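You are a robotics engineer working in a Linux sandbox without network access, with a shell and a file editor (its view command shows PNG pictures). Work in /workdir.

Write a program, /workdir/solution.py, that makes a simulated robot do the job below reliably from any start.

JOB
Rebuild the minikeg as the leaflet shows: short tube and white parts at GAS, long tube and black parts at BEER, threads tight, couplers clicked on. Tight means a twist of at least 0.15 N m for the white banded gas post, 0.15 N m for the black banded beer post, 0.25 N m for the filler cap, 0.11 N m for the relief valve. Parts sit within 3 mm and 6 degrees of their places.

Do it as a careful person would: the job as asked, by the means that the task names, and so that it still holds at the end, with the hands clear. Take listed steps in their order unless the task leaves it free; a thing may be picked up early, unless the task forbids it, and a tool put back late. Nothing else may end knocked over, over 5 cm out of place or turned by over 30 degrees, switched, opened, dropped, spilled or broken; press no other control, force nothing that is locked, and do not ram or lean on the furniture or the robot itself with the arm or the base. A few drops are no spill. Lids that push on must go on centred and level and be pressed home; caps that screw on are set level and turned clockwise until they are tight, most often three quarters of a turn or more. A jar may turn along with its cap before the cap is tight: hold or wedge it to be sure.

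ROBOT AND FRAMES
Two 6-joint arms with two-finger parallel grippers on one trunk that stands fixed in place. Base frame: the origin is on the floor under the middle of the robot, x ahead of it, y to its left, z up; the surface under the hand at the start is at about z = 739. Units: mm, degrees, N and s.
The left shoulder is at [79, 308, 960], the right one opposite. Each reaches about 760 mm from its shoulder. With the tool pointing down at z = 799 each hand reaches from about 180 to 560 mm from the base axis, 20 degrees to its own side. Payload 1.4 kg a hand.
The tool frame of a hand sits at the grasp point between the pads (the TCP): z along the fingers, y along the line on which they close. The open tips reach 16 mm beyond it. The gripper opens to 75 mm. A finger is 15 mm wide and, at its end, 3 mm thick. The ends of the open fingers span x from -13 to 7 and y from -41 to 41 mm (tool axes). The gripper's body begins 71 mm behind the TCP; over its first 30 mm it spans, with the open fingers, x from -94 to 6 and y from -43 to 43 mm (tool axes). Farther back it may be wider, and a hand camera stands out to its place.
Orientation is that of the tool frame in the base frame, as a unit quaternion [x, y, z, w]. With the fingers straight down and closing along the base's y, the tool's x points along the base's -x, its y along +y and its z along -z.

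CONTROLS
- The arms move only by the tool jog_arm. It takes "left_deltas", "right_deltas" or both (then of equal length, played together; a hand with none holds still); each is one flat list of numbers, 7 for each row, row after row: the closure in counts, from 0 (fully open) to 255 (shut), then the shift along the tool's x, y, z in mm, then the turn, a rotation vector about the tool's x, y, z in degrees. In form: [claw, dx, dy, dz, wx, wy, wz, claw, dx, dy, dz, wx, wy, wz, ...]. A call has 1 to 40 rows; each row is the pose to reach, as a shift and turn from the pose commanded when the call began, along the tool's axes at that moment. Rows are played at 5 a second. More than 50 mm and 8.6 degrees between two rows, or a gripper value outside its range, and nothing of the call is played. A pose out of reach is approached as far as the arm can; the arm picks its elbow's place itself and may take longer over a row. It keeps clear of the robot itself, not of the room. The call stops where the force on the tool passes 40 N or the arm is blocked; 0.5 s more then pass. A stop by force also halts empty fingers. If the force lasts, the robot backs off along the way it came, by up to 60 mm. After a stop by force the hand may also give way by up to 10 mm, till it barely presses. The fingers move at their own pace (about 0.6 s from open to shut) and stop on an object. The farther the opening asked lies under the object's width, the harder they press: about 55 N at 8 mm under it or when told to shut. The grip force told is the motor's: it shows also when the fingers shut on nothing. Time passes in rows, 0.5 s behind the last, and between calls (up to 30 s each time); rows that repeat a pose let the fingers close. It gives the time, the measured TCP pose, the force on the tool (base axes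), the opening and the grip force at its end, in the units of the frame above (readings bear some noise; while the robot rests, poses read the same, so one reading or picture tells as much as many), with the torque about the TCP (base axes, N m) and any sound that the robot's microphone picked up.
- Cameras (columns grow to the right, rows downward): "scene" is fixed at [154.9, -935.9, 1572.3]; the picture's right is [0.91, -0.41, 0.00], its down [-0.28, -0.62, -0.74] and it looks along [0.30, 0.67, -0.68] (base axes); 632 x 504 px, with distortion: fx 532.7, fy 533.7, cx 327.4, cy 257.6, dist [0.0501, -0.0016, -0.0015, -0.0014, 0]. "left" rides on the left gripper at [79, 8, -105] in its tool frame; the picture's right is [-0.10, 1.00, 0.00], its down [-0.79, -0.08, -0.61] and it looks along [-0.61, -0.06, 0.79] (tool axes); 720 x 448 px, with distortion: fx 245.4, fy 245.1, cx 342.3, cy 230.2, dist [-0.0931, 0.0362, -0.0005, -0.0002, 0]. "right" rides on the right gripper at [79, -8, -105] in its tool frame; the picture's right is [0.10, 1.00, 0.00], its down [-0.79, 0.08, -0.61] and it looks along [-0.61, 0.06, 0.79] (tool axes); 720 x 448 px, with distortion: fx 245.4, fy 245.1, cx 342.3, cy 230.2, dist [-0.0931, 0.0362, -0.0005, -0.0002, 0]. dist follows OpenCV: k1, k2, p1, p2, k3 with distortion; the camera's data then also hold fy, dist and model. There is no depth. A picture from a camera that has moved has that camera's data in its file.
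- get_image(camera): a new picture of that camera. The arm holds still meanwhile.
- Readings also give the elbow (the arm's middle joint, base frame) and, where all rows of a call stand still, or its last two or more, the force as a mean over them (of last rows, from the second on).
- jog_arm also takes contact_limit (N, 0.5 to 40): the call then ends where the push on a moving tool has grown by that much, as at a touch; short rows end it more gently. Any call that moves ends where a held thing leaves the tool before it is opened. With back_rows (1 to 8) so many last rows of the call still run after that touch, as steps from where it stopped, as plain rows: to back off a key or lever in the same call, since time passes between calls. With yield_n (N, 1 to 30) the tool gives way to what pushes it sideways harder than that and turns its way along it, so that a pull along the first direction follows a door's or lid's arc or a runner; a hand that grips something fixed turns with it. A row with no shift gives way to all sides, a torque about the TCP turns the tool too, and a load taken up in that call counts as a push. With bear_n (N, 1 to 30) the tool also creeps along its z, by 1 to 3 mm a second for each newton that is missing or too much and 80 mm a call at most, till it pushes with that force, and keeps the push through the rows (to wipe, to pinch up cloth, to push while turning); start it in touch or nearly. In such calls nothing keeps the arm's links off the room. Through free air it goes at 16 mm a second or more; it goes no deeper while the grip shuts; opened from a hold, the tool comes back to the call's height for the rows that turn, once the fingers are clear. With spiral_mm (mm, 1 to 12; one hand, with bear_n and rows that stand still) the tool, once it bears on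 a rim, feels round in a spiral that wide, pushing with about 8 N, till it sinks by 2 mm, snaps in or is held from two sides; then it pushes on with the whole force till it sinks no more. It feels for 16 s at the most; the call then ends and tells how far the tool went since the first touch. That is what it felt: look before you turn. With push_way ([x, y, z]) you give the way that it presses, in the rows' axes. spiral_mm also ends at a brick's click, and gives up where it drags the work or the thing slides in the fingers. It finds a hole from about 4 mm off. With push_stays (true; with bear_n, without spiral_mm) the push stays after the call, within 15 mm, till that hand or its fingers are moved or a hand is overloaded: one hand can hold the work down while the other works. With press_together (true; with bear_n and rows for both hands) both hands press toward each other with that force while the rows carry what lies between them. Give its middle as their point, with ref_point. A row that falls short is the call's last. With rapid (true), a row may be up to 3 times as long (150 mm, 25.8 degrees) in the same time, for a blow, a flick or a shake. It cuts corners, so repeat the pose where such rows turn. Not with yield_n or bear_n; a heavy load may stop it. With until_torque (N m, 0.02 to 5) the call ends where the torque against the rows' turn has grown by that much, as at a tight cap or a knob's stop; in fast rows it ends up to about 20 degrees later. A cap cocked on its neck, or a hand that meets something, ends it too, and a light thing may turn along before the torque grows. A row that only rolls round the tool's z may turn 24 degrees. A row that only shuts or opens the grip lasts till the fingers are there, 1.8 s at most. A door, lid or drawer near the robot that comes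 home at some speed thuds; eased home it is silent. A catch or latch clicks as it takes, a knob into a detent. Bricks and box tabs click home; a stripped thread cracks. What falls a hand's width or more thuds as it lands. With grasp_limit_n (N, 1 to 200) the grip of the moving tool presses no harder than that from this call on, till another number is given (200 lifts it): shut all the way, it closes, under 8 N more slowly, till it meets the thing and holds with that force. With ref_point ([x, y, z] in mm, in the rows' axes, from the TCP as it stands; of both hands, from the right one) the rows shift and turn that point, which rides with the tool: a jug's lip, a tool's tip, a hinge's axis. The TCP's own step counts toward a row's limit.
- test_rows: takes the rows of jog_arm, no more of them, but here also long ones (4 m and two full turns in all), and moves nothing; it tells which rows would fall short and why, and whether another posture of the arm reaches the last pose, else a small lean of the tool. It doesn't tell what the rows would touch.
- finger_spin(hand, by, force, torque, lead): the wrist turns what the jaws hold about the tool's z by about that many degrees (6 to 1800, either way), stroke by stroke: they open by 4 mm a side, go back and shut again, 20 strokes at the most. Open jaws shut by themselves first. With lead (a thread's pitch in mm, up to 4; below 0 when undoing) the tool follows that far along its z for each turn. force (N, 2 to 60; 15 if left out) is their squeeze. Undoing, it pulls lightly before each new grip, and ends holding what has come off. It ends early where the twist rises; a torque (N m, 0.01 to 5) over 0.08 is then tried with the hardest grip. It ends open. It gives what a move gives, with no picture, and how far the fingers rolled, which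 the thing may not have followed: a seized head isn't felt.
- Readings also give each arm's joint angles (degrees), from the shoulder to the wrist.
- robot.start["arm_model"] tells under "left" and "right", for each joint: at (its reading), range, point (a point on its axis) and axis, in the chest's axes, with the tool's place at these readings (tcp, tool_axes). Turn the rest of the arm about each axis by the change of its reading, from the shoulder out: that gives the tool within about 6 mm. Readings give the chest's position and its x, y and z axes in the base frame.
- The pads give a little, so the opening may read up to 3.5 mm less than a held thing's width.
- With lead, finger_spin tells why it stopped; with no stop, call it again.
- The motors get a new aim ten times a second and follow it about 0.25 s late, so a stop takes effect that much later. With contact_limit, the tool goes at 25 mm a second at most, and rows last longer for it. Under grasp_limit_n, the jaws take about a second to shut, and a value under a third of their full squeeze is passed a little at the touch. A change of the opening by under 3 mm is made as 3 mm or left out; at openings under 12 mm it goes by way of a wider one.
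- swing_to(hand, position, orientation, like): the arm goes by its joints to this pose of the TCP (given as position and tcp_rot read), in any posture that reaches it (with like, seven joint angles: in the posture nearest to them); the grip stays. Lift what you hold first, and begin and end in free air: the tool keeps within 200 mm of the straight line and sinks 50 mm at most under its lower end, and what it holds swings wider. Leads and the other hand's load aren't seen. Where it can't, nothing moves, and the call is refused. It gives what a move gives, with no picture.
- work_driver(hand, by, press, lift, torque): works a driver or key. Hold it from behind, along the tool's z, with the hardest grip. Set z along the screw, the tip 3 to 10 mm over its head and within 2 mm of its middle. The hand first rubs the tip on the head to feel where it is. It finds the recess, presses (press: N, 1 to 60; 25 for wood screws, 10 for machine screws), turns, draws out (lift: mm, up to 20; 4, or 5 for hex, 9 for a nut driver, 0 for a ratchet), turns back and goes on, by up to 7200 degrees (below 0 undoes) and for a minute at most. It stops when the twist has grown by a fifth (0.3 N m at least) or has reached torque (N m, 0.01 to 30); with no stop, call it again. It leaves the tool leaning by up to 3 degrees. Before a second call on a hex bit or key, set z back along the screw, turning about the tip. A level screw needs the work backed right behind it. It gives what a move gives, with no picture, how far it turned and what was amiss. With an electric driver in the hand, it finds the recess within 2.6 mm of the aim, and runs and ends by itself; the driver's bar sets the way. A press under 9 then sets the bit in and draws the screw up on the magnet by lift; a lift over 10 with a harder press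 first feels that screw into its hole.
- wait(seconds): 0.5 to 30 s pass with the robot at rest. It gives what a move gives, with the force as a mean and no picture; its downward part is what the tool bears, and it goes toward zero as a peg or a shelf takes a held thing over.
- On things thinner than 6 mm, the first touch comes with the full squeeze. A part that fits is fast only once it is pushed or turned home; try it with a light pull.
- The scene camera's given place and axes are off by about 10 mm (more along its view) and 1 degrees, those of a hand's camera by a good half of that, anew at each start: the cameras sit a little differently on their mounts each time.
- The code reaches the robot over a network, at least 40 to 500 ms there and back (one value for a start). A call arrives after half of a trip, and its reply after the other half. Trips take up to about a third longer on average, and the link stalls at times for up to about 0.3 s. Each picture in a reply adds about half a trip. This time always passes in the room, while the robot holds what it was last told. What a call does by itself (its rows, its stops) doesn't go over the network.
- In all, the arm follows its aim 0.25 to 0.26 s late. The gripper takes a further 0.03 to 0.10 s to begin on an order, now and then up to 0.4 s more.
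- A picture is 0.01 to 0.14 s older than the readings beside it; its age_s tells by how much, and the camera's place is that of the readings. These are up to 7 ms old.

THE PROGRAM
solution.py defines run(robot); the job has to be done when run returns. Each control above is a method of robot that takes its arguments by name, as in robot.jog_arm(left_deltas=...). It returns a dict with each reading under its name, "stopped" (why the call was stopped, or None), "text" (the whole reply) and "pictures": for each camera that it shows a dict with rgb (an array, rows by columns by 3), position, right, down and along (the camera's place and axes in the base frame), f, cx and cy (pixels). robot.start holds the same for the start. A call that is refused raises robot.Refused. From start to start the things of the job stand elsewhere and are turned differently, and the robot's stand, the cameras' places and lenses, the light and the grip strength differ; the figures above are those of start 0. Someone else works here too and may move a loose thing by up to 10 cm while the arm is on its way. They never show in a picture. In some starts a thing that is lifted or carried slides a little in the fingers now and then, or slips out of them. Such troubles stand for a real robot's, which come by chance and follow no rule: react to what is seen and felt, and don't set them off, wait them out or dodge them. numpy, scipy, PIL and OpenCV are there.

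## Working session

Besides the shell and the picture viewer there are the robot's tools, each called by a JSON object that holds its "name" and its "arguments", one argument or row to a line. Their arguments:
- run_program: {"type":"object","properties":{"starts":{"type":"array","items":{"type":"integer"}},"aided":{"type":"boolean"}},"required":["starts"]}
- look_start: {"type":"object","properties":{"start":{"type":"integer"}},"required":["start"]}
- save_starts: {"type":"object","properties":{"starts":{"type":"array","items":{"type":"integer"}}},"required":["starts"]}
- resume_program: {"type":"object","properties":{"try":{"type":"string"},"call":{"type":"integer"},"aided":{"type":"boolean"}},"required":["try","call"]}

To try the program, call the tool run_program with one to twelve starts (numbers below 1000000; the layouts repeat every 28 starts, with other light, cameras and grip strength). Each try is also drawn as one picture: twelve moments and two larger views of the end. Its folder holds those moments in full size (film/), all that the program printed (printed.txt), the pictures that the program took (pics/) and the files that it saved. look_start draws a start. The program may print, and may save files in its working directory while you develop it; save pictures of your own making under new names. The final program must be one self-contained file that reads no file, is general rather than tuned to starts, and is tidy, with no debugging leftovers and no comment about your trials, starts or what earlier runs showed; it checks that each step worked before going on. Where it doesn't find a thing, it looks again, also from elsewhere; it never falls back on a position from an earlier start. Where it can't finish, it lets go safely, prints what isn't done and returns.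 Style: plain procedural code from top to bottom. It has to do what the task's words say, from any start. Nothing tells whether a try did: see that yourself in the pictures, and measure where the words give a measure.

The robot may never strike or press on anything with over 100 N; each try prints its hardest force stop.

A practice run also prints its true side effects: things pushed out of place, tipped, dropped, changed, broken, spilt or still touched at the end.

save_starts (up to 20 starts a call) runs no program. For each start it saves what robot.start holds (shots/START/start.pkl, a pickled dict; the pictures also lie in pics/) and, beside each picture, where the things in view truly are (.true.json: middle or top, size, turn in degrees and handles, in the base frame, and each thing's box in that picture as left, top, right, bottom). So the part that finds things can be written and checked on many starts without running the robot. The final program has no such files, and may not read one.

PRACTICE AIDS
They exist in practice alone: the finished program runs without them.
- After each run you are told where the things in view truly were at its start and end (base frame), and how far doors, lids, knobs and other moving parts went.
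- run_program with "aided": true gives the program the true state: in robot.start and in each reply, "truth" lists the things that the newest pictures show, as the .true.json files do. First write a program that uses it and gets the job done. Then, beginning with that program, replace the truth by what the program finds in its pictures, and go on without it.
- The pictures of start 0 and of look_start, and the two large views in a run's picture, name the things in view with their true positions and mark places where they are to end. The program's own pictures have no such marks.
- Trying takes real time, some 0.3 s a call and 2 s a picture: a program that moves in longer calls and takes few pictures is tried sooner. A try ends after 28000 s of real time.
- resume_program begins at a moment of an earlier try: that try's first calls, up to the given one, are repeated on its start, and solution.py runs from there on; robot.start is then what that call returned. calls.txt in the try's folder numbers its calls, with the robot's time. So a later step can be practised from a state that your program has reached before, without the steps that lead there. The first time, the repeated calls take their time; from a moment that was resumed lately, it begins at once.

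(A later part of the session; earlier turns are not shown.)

View /workdir/tmp/a.png

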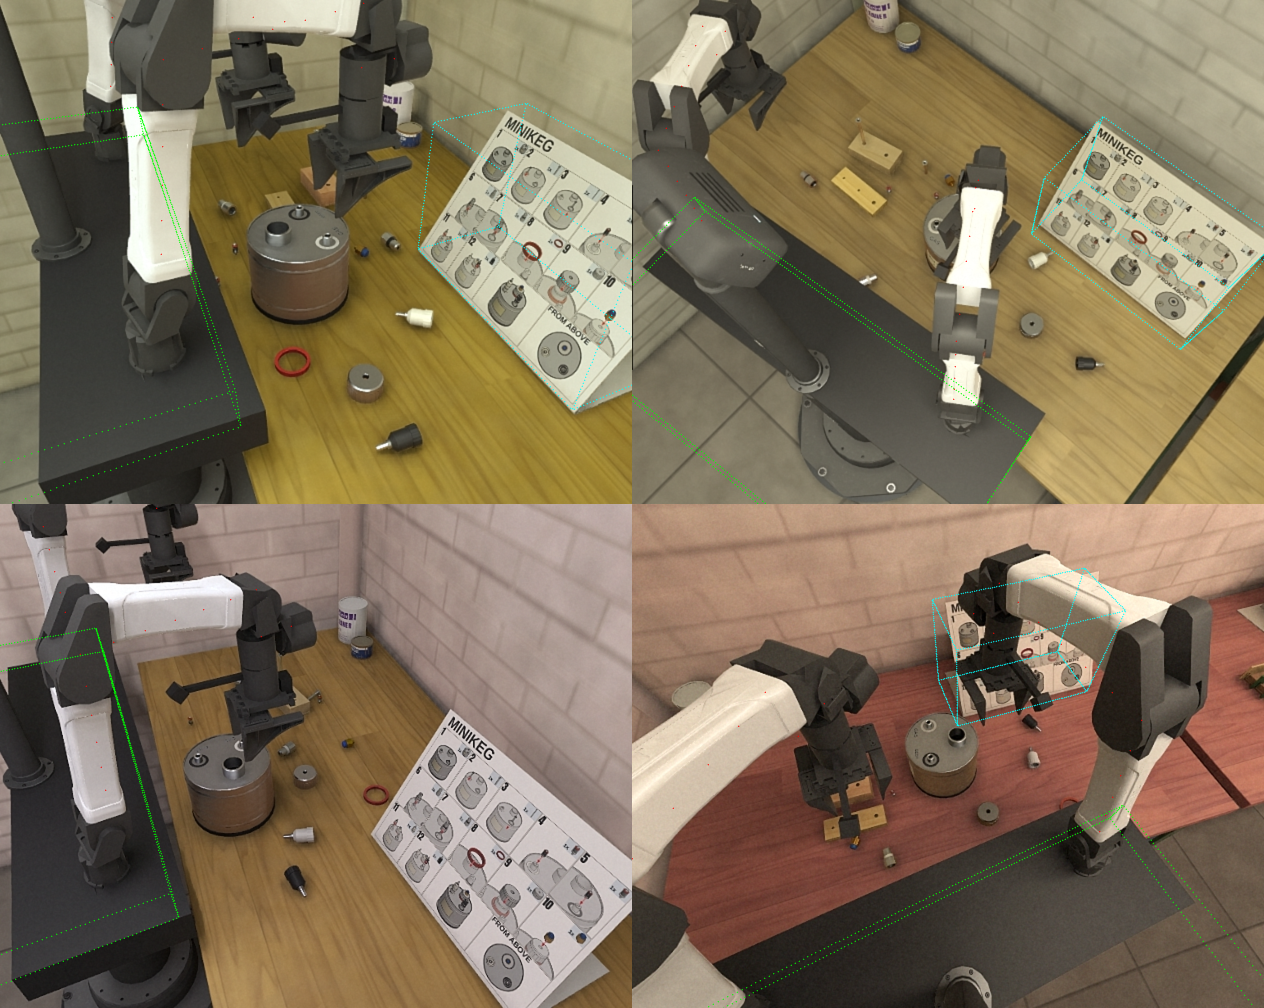

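```bash
cd /workdir && ls -la . src dev runs && cat src/10_geometry.py src/20_hand.py
```

```text
.:
total 44
drwxr-xr-x  9 agent agent 4096 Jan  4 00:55 .
drwxr-xr-x 22 root  root  4096 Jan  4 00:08 ..
drwxr-xr-x  2 agent agent 4096 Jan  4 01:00 dev
drwxr-xr-x  2 agent agent 4096 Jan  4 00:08 pics
drwxr-xr-x 14 agent agent 4096 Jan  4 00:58 runs
drwxr-xr-x 32 agent agent 4096 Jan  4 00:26 shots
-rw-r--r--  1 agent agent 7324 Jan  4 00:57 solution.py
drwxr-xr-x  2 agent agent 4096 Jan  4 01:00 src
drwxr-xr-x  3 agent agent 4096 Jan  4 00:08 start0
drwxr-xr-x  2 agent agent 4096 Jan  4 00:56 tmp

dev:
total 96
drwxr-xr-x 2 agent agent 4096 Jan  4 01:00 .
drwxr-xr-x 9 agent agent 4096 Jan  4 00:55 ..
-rw-r--r-- 1 agent agent 4376 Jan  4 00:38 ba.py
-rw-r--r-- 1 agent agent 1911 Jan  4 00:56 c1.py
-rw-r--r-- 1 agent agent 2464 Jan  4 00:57 c2.py
-rw-r--r-- 1 agent agent  576 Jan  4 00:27 e1.py
-rw-r--r-- 1 agent agent 1058 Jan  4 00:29 e2.py
-rw-r--r-- 1 agent agent 1057 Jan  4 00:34 e3.py
-rw-r--r-- 1 agent agent  583 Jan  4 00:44 e4.py
-rw-r--r-- 1 agent agent 1248 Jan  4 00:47 e5.py
-rw-r--r-- 1 agent agent  644 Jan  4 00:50 e6.py
-rw-r--r-- 1 agent agent 1288 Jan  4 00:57 e7.py
-rw-r--r-- 1 agent agent 3903 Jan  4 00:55 f1.py
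-rw-r--r-- 1 agent agent 1864 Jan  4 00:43 fitk.py
-rw-r--r-- 1 agent agent  701 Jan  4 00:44 fr.py
-rw-r--r-- 1 agent agent 2021 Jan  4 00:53 k1.py
-rw-r--r-- 1 agent agent 3154 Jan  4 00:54 k2.py
-rw-r--r-- 1 agent agent 6036 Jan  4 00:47 lib0.py
-rw-r--r-- 1 agent agent 1176 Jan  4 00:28 mont.py
-rw-r--r-- 1 agent agent 1227 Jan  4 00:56 off.py
-rw-r--r-- 1 agent agent  722 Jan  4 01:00 p1.py
-rw-r--r-- 1 agent agent  921 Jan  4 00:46 plot.py

runs:
total 56
drwxr-xr-x 14 agent agent 4096 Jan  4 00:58 .
drwxr-xr-x  9 agent agent 4096 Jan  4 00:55 ..
drwxr-xr-x  3 agent agent 4096 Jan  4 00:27 003_start7
drwxr-xr-x  4 agent agent 4096 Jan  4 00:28 004_start7
drwxr-xr-x  4 agent agent 4096 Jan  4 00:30 005_start7
drwxr-xr-x  4 agent agent 4096 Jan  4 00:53 006_start1
drwxr-xr-x  4 agent agent 4096 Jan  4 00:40 006_start6
drwxr-xr-x  4 agent agent 4096 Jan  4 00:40 006_start9
drwxr-xr-x  4 agent agent 4096 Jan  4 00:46 007_start1
drwxr-xr-x  4 agent agent 4096 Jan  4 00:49 008_start1
drwxr-xr-x  4 agent agent 4096 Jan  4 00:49 008_start6
drwxr-xr-x  4 agent agent 4096 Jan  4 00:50 008_start9
drwxr-xr-x  4 agent agent 4096 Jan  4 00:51 009_start1
drwxr-xr-x  4 agent agent 4096 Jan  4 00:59 010_start1

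src:
total 52
drwxr-xr-x 2 agent agent  4096 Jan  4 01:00 .
drwxr-xr-x 9 agent agent  4096 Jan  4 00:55 ..
-rw-r--r-- 1 agent agent  4497 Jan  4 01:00 10_geometry.py
-rw-r--r-- 1 agent agent  5182 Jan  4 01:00 20_hand.py
-rw-r--r-- 1 agent agent  7319 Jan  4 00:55 30_edges.py
-rw-r--r-- 1 agent agent  6371 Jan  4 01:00 40_keg.py
-rw-r--r-- 1 agent agent 11880 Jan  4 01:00 50_motion.py
import itertools

import cv2
import numpy as np
from scipy.spatial import ConvexHull
from scipy.spatial.transform import Rotation

HANDS = ("left", "right")
OTHER = {"left": "right", "right": "left"}
MIRROR = {"left": -1, "right": 1}
X, Y, Z = np.eye(3)
RANDOM = np.random.default_rng(0)


# ---------------------------------------------------------------- geometry

def unit(v):
    v = np.asarray(v, float)
    return v / (np.linalg.norm(v, axis=-1, keepdims=True) + 1e-12)


def norm(v):
    return np.linalg.norm(v, axis=-1)


def cos_sin(degrees):
    return np.cos(np.radians(degrees)), np.sin(np.radians(degrees))


def rx(degrees):
    c, s = cos_sin(degrees)
    return np.array([[1, 0, 0], [0, c, -s], [0, s, c]])


def ry(degrees):
    c, s = cos_sin(degrees)
    return np.array([[c, 0, s], [0, 1, 0], [-s, 0, c]])


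def rz(degrees):
    c, s = cos_sin(degrees)
    return np.array([[c, -s, 0], [s, c, 0], [0, 0, 1]])


def pose(R=np.eye(3), p=(0, 0, 0)):
    T = np.eye(4)
    T[:3, :3], T[:3, 3] = R, p
    return T


def shift(p):
    return pose(p=p)


def inverse(T):
    return pose(T[:3, :3].T, -T[:3, :3].T @ T[:3, 3])


def apply(T, points):
    return np.asarray(points, float) @ T[:3, :3].T + T[:3, 3]


def from_step(step):
    """The pose for a shift in mm and a rotation vector in degrees."""
    return pose(cv2.Rodrigues(np.radians(np.asarray(step[3:], float)))[0], step[:3])


def to_step(T):
    return np.r_[T[:3, 3], Rotation.from_matrix(T[:3, :3]).as_rotvec(degrees=True)]


def heading(v):
    return np.degrees(np.arctan2(v[1], v[0]))


def angle(a, b):
    return np.degrees(np.arccos(np.clip(unit(a) @ unit(b), -1, 1)))


def wrap(degrees):
    return (degrees + 180) % 360 - 180


def turn_onto(a, b):
    """The least rotation that takes direction a to direction b."""
    return from_step(np.r_[0, 0, 0, unit(np.cross(a, b)) * angle(a, b)])[:3, :3]


def corners(xs, ys, zs):
    return np.array(list(itertools.product(xs, ys, zs)), float)


# ---------------------------------------------------------------- kinematics

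# Joint angles are counted as on the right arm; the left arm is its mirror image.
ARM_BASE = {"left": np.array([60, 300, 960.0]), "right": np.array([60, -300, 960.0])}
SHOULDER, UPPER_ARM, FOREARM, FOREARM_BEND, WRIST = 20.0, 264.0, 252.24, 13.76, 74.0
WRIST_TO_TCP = np.array([44.0, 0.0, 166.4])
JOINT_MIN = np.array([-120, -45, 26, -88, -80, -118.0])
JOINT_MAX = np.array([120, 118, 172, 88, 80, 118.0])
LINK_WEIGHTS = np.array([14.4, 9.6, 4.6, 3.9, 6.9])


def chain(hand, q):
    """The tool's pose, and a point and the axis of each joint."""
    base = rz(q[0])
    shoulder = ARM_BASE[hand] + base[:, 0] * SHOULDER
    elbow = shoulder + base @ ry(q[1])[:, 2] * UPPER_ARM
    wrist = elbow + base @ ry(q[1] + q[2] - FOREARM_BEND)[:, 2] * FOREARM
    link = base @ ry(q[1] + q[2] + q[3])
    cuff = wrist + link[:, 2] * WRIST
    R = link @ rx(q[4]) @ rz(q[5])
    points = np.array([ARM_BASE[hand], shoulder, elbow, wrist, cuff, cuff])
    axes = np.array([Z, base[:, 1], base[:, 1], base[:, 1], link[:, 0], R[:, 2]])
    return pose(R, cuff + R @ WRIST_TO_TCP), points, axes


def forward(hand, q):
    return chain(hand, q)[0]


def within_limits(q, margin):
    return np.all(q > JOINT_MIN + margin) and np.all(q < JOINT_MAX - margin)


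def solve(hand, T):
    """Joint angles for a tool pose, or None if the arm is too short."""
    cuff = T[:3, 3] - T[:3, :3] @ WRIST_TO_TCP - ARM_BASE[hand]
    q1 = heading(cuff)
    R = rz(-q1) @ T[:3, :3]
    pitch = np.degrees(np.arctan2(R[0, 2], R[2, 2])) % 360
    q5 = np.degrees(np.arcsin(np.clip(-R[1, 2], -1, 1)))
    q6 = heading((ry(pitch) @ rx(q5)).T @ R[:, 0])
    c, s = cos_sin(pitch)
    out, up = np.hypot(*cuff[:2]) - SHOULDER - WRIST * s, cuff[2] - WRIST * c
    cosine = (out ** 2 + up ** 2 - UPPER_ARM ** 2 - FOREARM ** 2) / (2 * UPPER_ARM * FOREARM)
    if abs(cosine) >= 1:
        return None
    bend = np.arccos(cosine)
    q2 = np.degrees(np.arctan2(out, up) - np.arctan2(FOREARM * np.sin(bend), UPPER_ARM + FOREARM * cosine))
    q3 = np.degrees(bend) + FOREARM_BEND
    return np.array([q1, q2, q3, pitch - q2 - q3, q5, q6])


def gravity_torque(hand, q):
    T, points, axes = chain(hand, q)
    middles = np.vstack([(points[1:4] + points[2:5]) / 2, points[4] + np.outer([30, 80], T[:3, 2])])
    arms = middles[None] - points[:, None]
    lever = arms[..., 0] * axes[:, 1:2] - arms[..., 1] * axes[:, 0:1]
    return np.triu(lever, -1) @ LINK_WEIGHTS / 1000


# ---------------------------------------------------------------- the hands and where they truly are

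CAMERA_MOUNT = {"left": from_step([78.93, 7.53, -103.81, -28.44, -31.41, 91.75]),
                "right": from_step([78.15, -6.80, -104.14, -30.55, -27.73, 81.10])}
# Sections through a finger in tool axes: z, front x, back x, thickness.
FINGER = np.array([[16.3, 4.3, -10.8, 3.4], [6.3, 4.7, -19.8, 4.9], [-3.7, 5.1, -26.5, 6.2], [-13.7, 5.6, -32.9, 7.9],
                   [-23.7, 6.0, -39.3, 11.8], [-33.7, 6.4, -45.9, 15.4], [-43.7, 6.8, -53.2, 19.2], [-53.7, 7.2, -70.0, 22.6]])
# An arm's errors, six numbers each: joint offsets, joint sag per N m, the step of its foot, the step of its camera.
ERROR_MEAN = np.array([[0, 0, 0, 2.2, 0, 0], [0, 0.04, 0.1, 0.3, 0.3, 0], [0] * 6, [0] * 6])
ERROR_SPREAD = np.array([[1, 1, 1, 2, 2, 2.5], [0.001, 0.02, 0.08, 0.3, 0.3, 0.001], [3, 3, 3, 0.5, 1, 0.01],
                         [3.5, 3.5, 7.5, 0.45, 0.45, 0.45]])
errors = {hand: ERROR_MEAN.copy() for hand in HANDS}


def tool_at(hand, q, error=None):
    """Where the tool truly is when the motors read q."""
    offset, sag, foot, _ = errors[hand] if error is None else error
    return shift(ARM_BASE[hand]) @ from_step(foot) @ shift(-ARM_BASE[hand]) @ forward(hand, q + offset + sag * gravity_torque(hand, q))


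def joints_for(hand, T, margin=6.0):
    """What the motors read when the tool truly is at T, or None if that is out of reach."""
    offset, sag, foot, _ = errors[hand]
    q = solve(hand, shift(ARM_BASE[hand]) @ inverse(from_step(foot)) @ shift(-ARM_BASE[hand]) @ T)
    if q is None or not within_limits(q, margin - 8):
        return None
    q = q - offset - sag * gravity_torque(hand, q - offset)
    return q if within_limits(q, margin) else None


def mount(hand, error=None):
    return CAMERA_MOUNT[hand] @ from_step((errors[hand] if error is None else error)[3])


def finger_piece(first, last, side):
    return np.vstack([corners((front, back), (0, side * thick), [z]) for z, front, back, thick in FINGER[first:last + 1]])


# Convex pieces of a hand: the side of the finger that they ride on (0: none), and their corners.
HAND_PIECES = [(side, piece) for side in (-1, 1) for piece in
               (finger_piece(0, 3, side), finger_piece(3, 7, side), corners((-94, 8), (0, side * 27), (-71, -53)))]
HAND_PIECES += [(0, corners((-94, 8), (-43, 43), (-101, -60))), (0, corners((-74, -14), (-30, 30), (-200, -101))),
                (0, corners((-14, 70), (-12, 12), (-125, -112))), (0, corners((68, 106), (-24, 24), (-134, -96)))]
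HAND_PLANES = [(side, np.unique(ConvexHull(piece).equations.round(5), axis=0)) for side, piece in HAND_PIECES]


def hand_hulls(tool, gap, margin):
    return [(tool @ shift(Y * side * gap / 2), planes, margin) for side, planes in HAND_PLANES]


def finger_outline(hand, gap):
    """The fingers' edges as the hand's own camera sees them."""
    rows = [line([7.5, MIRROR[hand] * -10 - 8, -60.2], [7.5, MIRROR[hand] * -10 + 8, -60.2], -1, 1.5)] if gap > 70 else []
    for side in (-1, 1):
        z, front, back, thick = FINGER.T
        outer = np.c_[front, side * (gap / 2 + thick), z]
        inner = np.c_[back, side * (gap / 2 + 1.3) + 0 * z, z]
        rows += [line(a, b, -side) for a, b in zip(outer, outer[1:])]
        rows += [line(a, b, side) for a, b in zip(inner, inner[1:-1]) if gap > 30]
        rows.append(line([front[0], side * (gap / 2 + 1.2) - 0.5, z[0]], [front[0], side * (gap / 2 + 1.2) + 0.5, z[0]], -1, 0.3))
    return np.vstack(rows)


def make_view(name, picture, joints, gaps):
    """A picture together with the arms' state when it was taken."""
    U, _, V = np.linalg.svd(np.c_[picture["right"], picture["down"], picture["along"]])
    view = dict(name=name, rgb=picture["rgb"].astype(np.float32), camera=pose(U @ V, picture["position"]), cylinders=[],
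                lens={key: np.asarray(picture[key], float) for key in ("f", "fy", "cx", "cy", "dist")}, q=joints, gap=gaps)
    view["faint"] = 2.0 + 0.04 * float(np.median(view["rgb"][::8, ::8]))
    return place_view(view)


def place_view(view):
    """Puts the view's camera and the hands that block it where the calibration says they were."""
    view["hulls"] = []
    for hand in HANDS:
        tool = tool_at(hand, view["q"][hand])
        if hand == view["name"]:
            view["camera"] = tool @ mount(hand)
            view["hulls"] += hand_hulls(tool, view["gap"][hand], 0.5)[:-2]
        else:
            view["hulls"] += hand_hulls(tool, view["gap"][hand], 1.0)
    return view


def read_joints(hand, readings):
    """The motors' angles, sharpened by the tool pose that is read with them."""
    a, sign = readings[hand + "_joint angles"], MIRROR[hand]
    q = np.array([sign * a[0], a[1], a[3], a[4], sign * (a[5] - 90), sign * a[6]])
    T, points, axes = chain(hand, q)
    J = np.r_[np.radians(np.cross(axes, T[:3, 3] - points)).T, axes.T, np.eye(6)]
    turn = Rotation.from_quat(readings[hand + "_tcp_rot"]) * Rotation.from_matrix(T[:3, :3].T)
    miss = np.r_[readings[hand + "_position"] - T[:3, 3], turn.as_rotvec(degrees=True), np.zeros(6)]
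    return q + np.linalg.lstsq(J, miss, rcond=None)[0]
```

```bash
cd /workdir && cat src/30_edges.py src/40_keg.py
```

```text
# ---------------------------------------------------------------- fitting outlines to pictures

def project(lens, camera, points):
    """Pixels of points; those behind the camera land far outside the picture."""
    local = (points - camera[:3, 3]) @ camera[:3, :3]
    depth = np.maximum(local[..., 2], 0.01)
    x, y = local[..., 0] / depth, local[..., 1] / depth
    k1, k2, p1, p2 = lens["dist"][:4]
    r = np.minimum(x * x + y * y, 6)
    scale = 1 + k1 * r + k2 * r * r + 2 * p1 * np.clip(y, -3, 3) + 2 * p2 * np.clip(x, -3, 3)
    return np.stack([lens["cx"] + lens["f"] * (x * scale + p2 * r), lens["cy"] + lens["fy"] * (y * scale + p1 * r)], -1)


def pixels(view, points):
    return project(view["lens"], view["camera"], np.asarray(points, float))


def rays(view, uv):
    lens = view["lens"]
    K = np.array([[lens["f"], 0, lens["cx"]], [0, lens["fy"], lens["cy"]], [0, 0, 1]])
    flat = cv2.undistortPointsIter(np.asarray(uv, float).reshape(-1, 1, 2), K, lens["dist"], None, None, (3, 20, 1e-4))
    return unit(np.c_[flat[:, 0], np.ones(len(flat))] @ view["camera"][:3, :3].T)


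def in_frame(view, uv, border=4):
    height, width = view["rgb"].shape[:2]
    return (uv.min(-1) > border) & (uv[..., 0] < width - 1 - border) & (uv[..., 1] < height - 1 - border)


def sample(image, uv, how=cv2.INTER_LINEAR):
    return cv2.remap(image, np.clip(uv, -9, 3000).astype(np.float32), None, how, borderMode=cv2.BORDER_REPLICATE)


def behind_cylinder(points, eye, radius, low, high):
    """Which points an upright cylinder round the origin hides from the eye."""
    way = eye - points
    rise = np.where(np.abs(way[:, 2]) < 1e-6, 1e-6, way[:, 2])
    a, b = (low - points[:, 2]) / rise, (high - points[:, 2]) / rise
    first, last = np.maximum(np.minimum(a, b), 0), np.minimum(np.maximum(a, b), 1)
    nearest = -(points[:, :2] * way[:, :2]).sum(1) / ((way[:, :2] ** 2).sum(1) + 1e-9)
    nearest = np.clip(nearest, first, last)
    return (last > first) & (norm(points[:, :2] + nearest[:, None] * way[:, :2]) < radius)


def behind_hull(points, eye, planes, margin):
    """Which points a convex body, grown by the margin, hides from the eye."""
    outside = points @ planes[:, :3].T + planes[:, 3] - margin
    rate = (eye - points) @ planes[:, :3].T + 1e-9
    crossing = -outside / rate
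    return np.where(rate < 0, crossing, 0).max(1, initial=0) < np.where(rate > 0, crossing, 1).min(1, initial=1)


def visible(view, points):
    """Which points the view shows, given the hands and the round bodies that stand in the way."""
    eye = view["camera"][:3, 3]
    seen = in_frame(view, pixels(view, points))
    for T, planes, margin in view["hulls"]:
        back = inverse(T)
        seen &= ~behind_hull(apply(back, points), apply(back, eye), planes, margin)
    for T, radius, low, high in view["cylinders"]:
        back = inverse(T)
        seen &= ~behind_cylinder(apply(back, points), apply(back, eye), radius, low, high)
    return seen


def circle(radius, centre=(0, 0, 0), contrast=0, spacing=2.5):
    """Outline rows: point, tangent, contrast (1: darker inside, -1: lighter inside, 0: either)."""
    c, s = cos_sin(np.linspace(0, 360, max(8, int(2 * np.pi * radius / spacing)), endpoint=False))
    return np.c_[np.c_[c, s, 0 * c] * radius + centre, -s, c, 0 * c, np.full(len(c), contrast)]


def line(a, b, contrast=0, spacing=2.5):
    a, b = np.asarray(a, float), np.asarray(b, float)
    n = max(1, int(round(norm(b - a) / spacing)))
    return np.c_[a + np.outer((np.arange(n) + 0.5) / n, b - a), np.tile(np.r_[unit(b - a), contrast], (n, 1))]


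def find_edges(view, outline, T, moves, offsets):
    """For each visible outline point: how the moves shift it across the outline, and the edges met on that line."""
    rows = outline(apply(inverse(T), view["camera"][:3, 3]))
    rows = rows[visible(view, apply(T, rows[:, :3]))]
    if not len(rows):
        return np.zeros((0, len(moves))), np.zeros((0, len(offsets)))
    uv = pixels(view, apply(T, rows[:, :3]))
    along = pixels(view, apply(T, rows[:, :3] + 0.05 * rows[:, 3:6])) - uv
    across = unit(np.c_[-along[:, 1], along[:, 0]])
    shifts = [((pixels(view, apply(T @ from_step(move * 0.01), rows[:, :3])) - uv) * across).sum(1) * 100 for move in moves]
    stride = int(round(1 / (offsets[1] - offsets[0])))
    span = np.linspace(offsets[0] - 0.5, offsets[-1] + 0.5, len(offsets) + stride)
    strip = sample(view["rgb"], uv[:, None] + across[:, None] * span[None, :, None], cv2.INTER_CUBIC)
    change = strip[:, stride:] - strip[:, :-stride]
    grey = change.mean(2)
    either = np.hypot(grey, 1.3 * norm(change - grey[..., None]))
    strength = np.where(rows[:, 6:] == 0, either, np.maximum(grey * rows[:, 6:], 0))
    peaks = np.zeros_like(strength)
    middle = strength[:, 1:-1]
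    peaks[:, 1:-1] = middle * ((middle > strength[:, :-2]) & (middle >= strength[:, 2:]))
    return np.array(shifts).T, peaks ** 2 / (peaks ** 2 + view["faint"] ** 2)


def fit_outline(views, outline, T, moves, reaches, tries=1500):
    """Moves the pose T till its outline lies on edges in the views.

    Each row of moves is one standard deviation of a freedom, in the axes of T; reaches are search widths in pixels.
    Gives the pose, the share of the outline that found an edge, the number of points seen, and the information matrix.
    """
    moves = np.asarray(moves, float)
    x = np.zeros(len(moves))
    for reach in reaches:
        offsets = np.arange(-reach, reach + 0.01, 0.25 if reach <= 4 else 0.5)
        found = [find_edges(view, outline, T @ from_step(x @ moves), moves, offsets) for view in views]
        J, edges = np.vstack([f[0] for f in found]), np.vstack([f[1] for f in found])
        if len(J) < 8:
            return dict(pose=T, match=0.0, points=len(J), information=np.zeros((len(x), len(x))), moved=x)
        index = np.arange(len(J))
        pairs = (J[:, :, None] * J[:, None, :]).reshape(len(J), -1)

        def columns(steps):
            return np.clip(np.rint((steps @ J.T + reach) / (offsets[1] - offsets[0])), 0, len(offsets) - 1).astype(int)

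        def merit(steps):
            return np.log(density + 0.25)[index, columns(steps)].sum(1) - ((steps + x) ** 2).sum(1)

        spread = np.linalg.inv(np.eye(len(x)) + J.T @ J / len(J) * len(x) * 4 / reach ** 2)
        steps = RANDOM.normal(size=(tries if reach > 2 else 1, len(x))) @ np.linalg.cholesky(spread).T
        steps[0] = 0
        for width in (max(reach / 6, 0.8), max(reach / 12, 0.55)):
            kernel = np.exp(-0.5 * ((offsets[:, None] - offsets) / width) ** 2)
            density = edges @ kernel
            target = (edges * offsets) @ kernel / (density + 1e-9)
            steps = steps[np.argsort(-merit(steps))[:24]]
            for _ in range(6):
                at = columns(steps)
                weight = (density / (density + 0.25))[index, at] / (2 * width ** 2)
                H = (weight @ pairs).reshape(-1, len(x), len(x))
                steps = np.linalg.solve(H + np.eye(len(x)), ((weight * target[index, at]) @ J - x)[..., None])[..., 0]
        best = np.argmax(merit(steps))
        x = x + steps[best]
    match = np.minimum(density[index, columns(steps[best])], 1).mean()
    return dict(pose=T @ from_step(x @ moves), match=match, points=len(J), information=H[best], moved=x)


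# ---------------------------------------------------------------- the keg, and calibration against it

# The keg's frame lies in the middle of its lid.
GAS, BEER, NECK = np.array([-48.0, -28, 0]), np.array([48.0, -28, 0]), np.array([0, 36.0, 0])
KEG_RADIUS, LID_HEIGHT, STUB_HEIGHT, NECK_HEIGHT = 85.0, 128.0, 15.0, 24.0
keg = dict(pose=None, fitted=[])
sightings = []


def keg_outline(eye):
    rows = [circle(KEG_RADIUS, Z * 1.6, 0, 4)]
    for port, contrast in ((GAS, -1), (BEER, 1)):
        rows += [circle(19, port, contrast), circle(13.5, port, -contrast)]
        if not any(np.array_equal(port, place) for place, _, _ in keg["fitted"]):
            rows.append(circle(4.1, port + Z * 12.8, 1))
    if not any(np.array_equal(NECK, place) and top > NECK_HEIGHT for place, _, top in keg["fitted"]):
        rows.append(circle(17.7, NECK + Z * 22, 1))
    return np.vstack(rows)


def keg_cylinders(T):
    uprights = [(GAS, 9.0, STUB_HEIGHT - 2.5), (BEER, 9.0, STUB_HEIGHT - 2.5), (NECK, 23.5, NECK_HEIGHT - 2.5)] + keg["fitted"]
    return [(T @ shift(place), radius, 0, top) for place, radius, top in uprights] + [(T, KEG_RADIUS, -LID_HEIGHT, -1)]


def fit_keg(view, T, spread, reaches):
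    """The keg's pose as this view alone shows it."""
    def outline(eye):
        rows = keg_outline(eye)
        for place, radius, low, high in keg_cylinders(np.eye(4))[:-1]:
            rows = rows[~behind_cylinder(rows[:, :3] - place[:3, 3], eye - place[:3, 3], radius, low, high)]
        return rows
    fit = fit_outline([dict(view, cylinders=[])], outline, T, np.diag(spread), reaches)
    fit["information"] = fit["information"] / np.outer(spread, spread)
    return fit


def top_view(view, image, xs, ys, z):
    """The image laid onto a level plane, and where the view shows that plane."""
    grid = np.stack(np.broadcast_arrays(xs[:, None], ys[None], z), -1)
    uv = pixels(view, grid)
    return sample(image, uv), in_frame(view, uv)


def ring_mean(image, inner, outer):
    r = np.hypot(*np.mgrid[-int(outer):int(outer) + 1, -int(outer):int(outer) + 1])
    kernel = ((r >= inner) & (r <= outer)).astype(np.float32)
    return cv2.filter2D(image, -1, kernel / kernel.sum())


def search_keg(view, lid):
    """Looks for the lid's black ring, white ring and dark neck anywhere on the bench."""
    cell = 2.0
    xs, ys = np.arange(100, 720, cell), np.arange(-450, 400, cell)
    grey = np.log(view["rgb"].mean(2) + 15)
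    flat, shown = top_view(view, grey, xs, ys, lid)
    high, _ = top_view(view, grey, xs, ys, lid + 22)
    ring, around = ring_mean(flat, 7, 9.2), ring_mean(flat, 10.5, 13)
    rough = np.sqrt(np.maximum(ring_mean(flat ** 2, 10.5, 13) - around ** 2 + ring_mean(flat ** 2, 7, 9.2) - ring ** 2, 0))
    contrast = (ring - around) / (rough + 0.05)
    hole = ring_mean(high, 11, 16) - ring_mean(high, 0, 7)
    maps = [cv2.dilate(np.clip(m, 0, 1.5) * shown, np.ones((7, 7))) for m in (contrast, -contrast, hole)]
    guesses = []
    for yaw in range(0, 360, 6):
        total = sum(np.roll(m, -np.rint(rz(yaw) @ port / cell)[:2].astype(int), (0, 1)) for m, port in zip(maps, (GAS, BEER, NECK)))
        total = cv2.blur(total, (5, 5))
        i, j = np.unravel_index(total.argmax(), total.shape)
        guesses.append((total[i, j], yaw, xs[i], ys[j]))
    fits = [fit_keg(view, pose(rz(yaw), (x, y, lid)), [20, 20, 20, 5, 5, 5], (14, 7, 3)) for _, yaw, x, y in sorted(guesses)[-3:]]
    return max(fits, key=lambda fit: fit["match"] * min(fit["points"], 200))


def keg_seen(fit):
    return fit["match"] > 0.55 and fit["points"] > 110


def note_keg(view, fit):
    """Keeps the keg's pose in the camera as a measurement, loosened by the play in the joints."""
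    spread = np.linalg.inv(fit["information"] + 1e-4 * np.eye(6)) + np.diag(np.array([0.5, 0.5, 0.5, 0.12, 0.12, 0.12]) ** 2)
    sightings.append(dict(hand=view["name"], q=view["q"][view["name"]], seen=inverse(view["camera"]) @ fit["pose"],
                          weight=np.linalg.cholesky(np.linalg.inv(spread)).T))


def note_fingers(view):
    """Measures the camera's place on its mount by the fingers' outline."""
    hand = view["name"]
    nominal, spread = CAMERA_MOUNT[hand], ERROR_SPREAD[3]
    rows = finger_outline(hand, view["gap"][hand])
    rows = np.c_[apply(inverse(nominal), rows[:, :3]), rows[:, 3:6] @ nominal[:3, :3], rows[:, 6]]
    alone = dict(view, camera=np.eye(4), hulls=[], cylinders=[])
    fits = [fit_outline([alone], lambda eye: rows, np.eye(4), np.diag(spread), (30, 10, 4, 2)) for _ in range(3)]
    fit = max(fits, key=lambda fit: fit["match"])
    if fit["match"] > 0.5:
        information = fit["information"] / np.outer(spread, spread) / 4
        sightings.append(dict(hand=hand, q=None, seen=fit["pose"], weight=np.linalg.cholesky(information + 1e-6 * np.eye(6)).T))


def calibrate():
    """Finds both arms' errors and the keg's place from all sightings so far."""
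    def miss(sighting, values):
        hand, error, place = sighting["hand"], values[:24].reshape(4, 6), values[24:]
        if sighting["q"] is None:
            expected = inverse(from_step(error[3]))
        else:
            expected = inverse(tool_at(hand, sighting["q"], error) @ mount(hand, error)) @ pose(rz(place[3]), place[:3])
        return sighting["weight"] @ to_step(inverse(sighting["seen"]) @ expected)

    x = np.r_[errors["left"].ravel(), errors["right"].ravel(), keg["pose"][:3, 3], heading(keg["pose"][:3, 0])]
    prior = np.r_[np.tile(ERROR_SPREAD.ravel(), 2), np.full(4, 1e3)] ** -2.0
    for turn in range(5):
        H, slope = np.diag(prior), prior * (x - np.r_[np.tile(ERROR_MEAN.ravel(), 2), x[48:]])
        for sighting in sightings:
            used = np.r_[24 * HANDS.index(sighting["hand"]) + np.arange(24), 48:52]
            r = miss(sighting, x[used])
            if "J" not in sighting or norm(x[used] - sighting["at"]) > 3:
                sighting["at"] = x[used]
                sighting["J"] = np.array([miss(sighting, x[used] + d) - r for d in 1e-3 * np.eye(28)]).T * 1e3
            trust = 1 / (1 + r @ r / 20) if turn else 1.0
            H[np.ix_(used, used)] += trust * sighting["J"].T @ sighting["J"]
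            slope[used] += trust * sighting["J"].T @ r
        x = x - np.linalg.solve(H, slope)
    errors["left"], errors["right"] = x[:48].reshape(2, 4, 6)
    keg["pose"] = pose(rz(x[51]), x[48:51])
```

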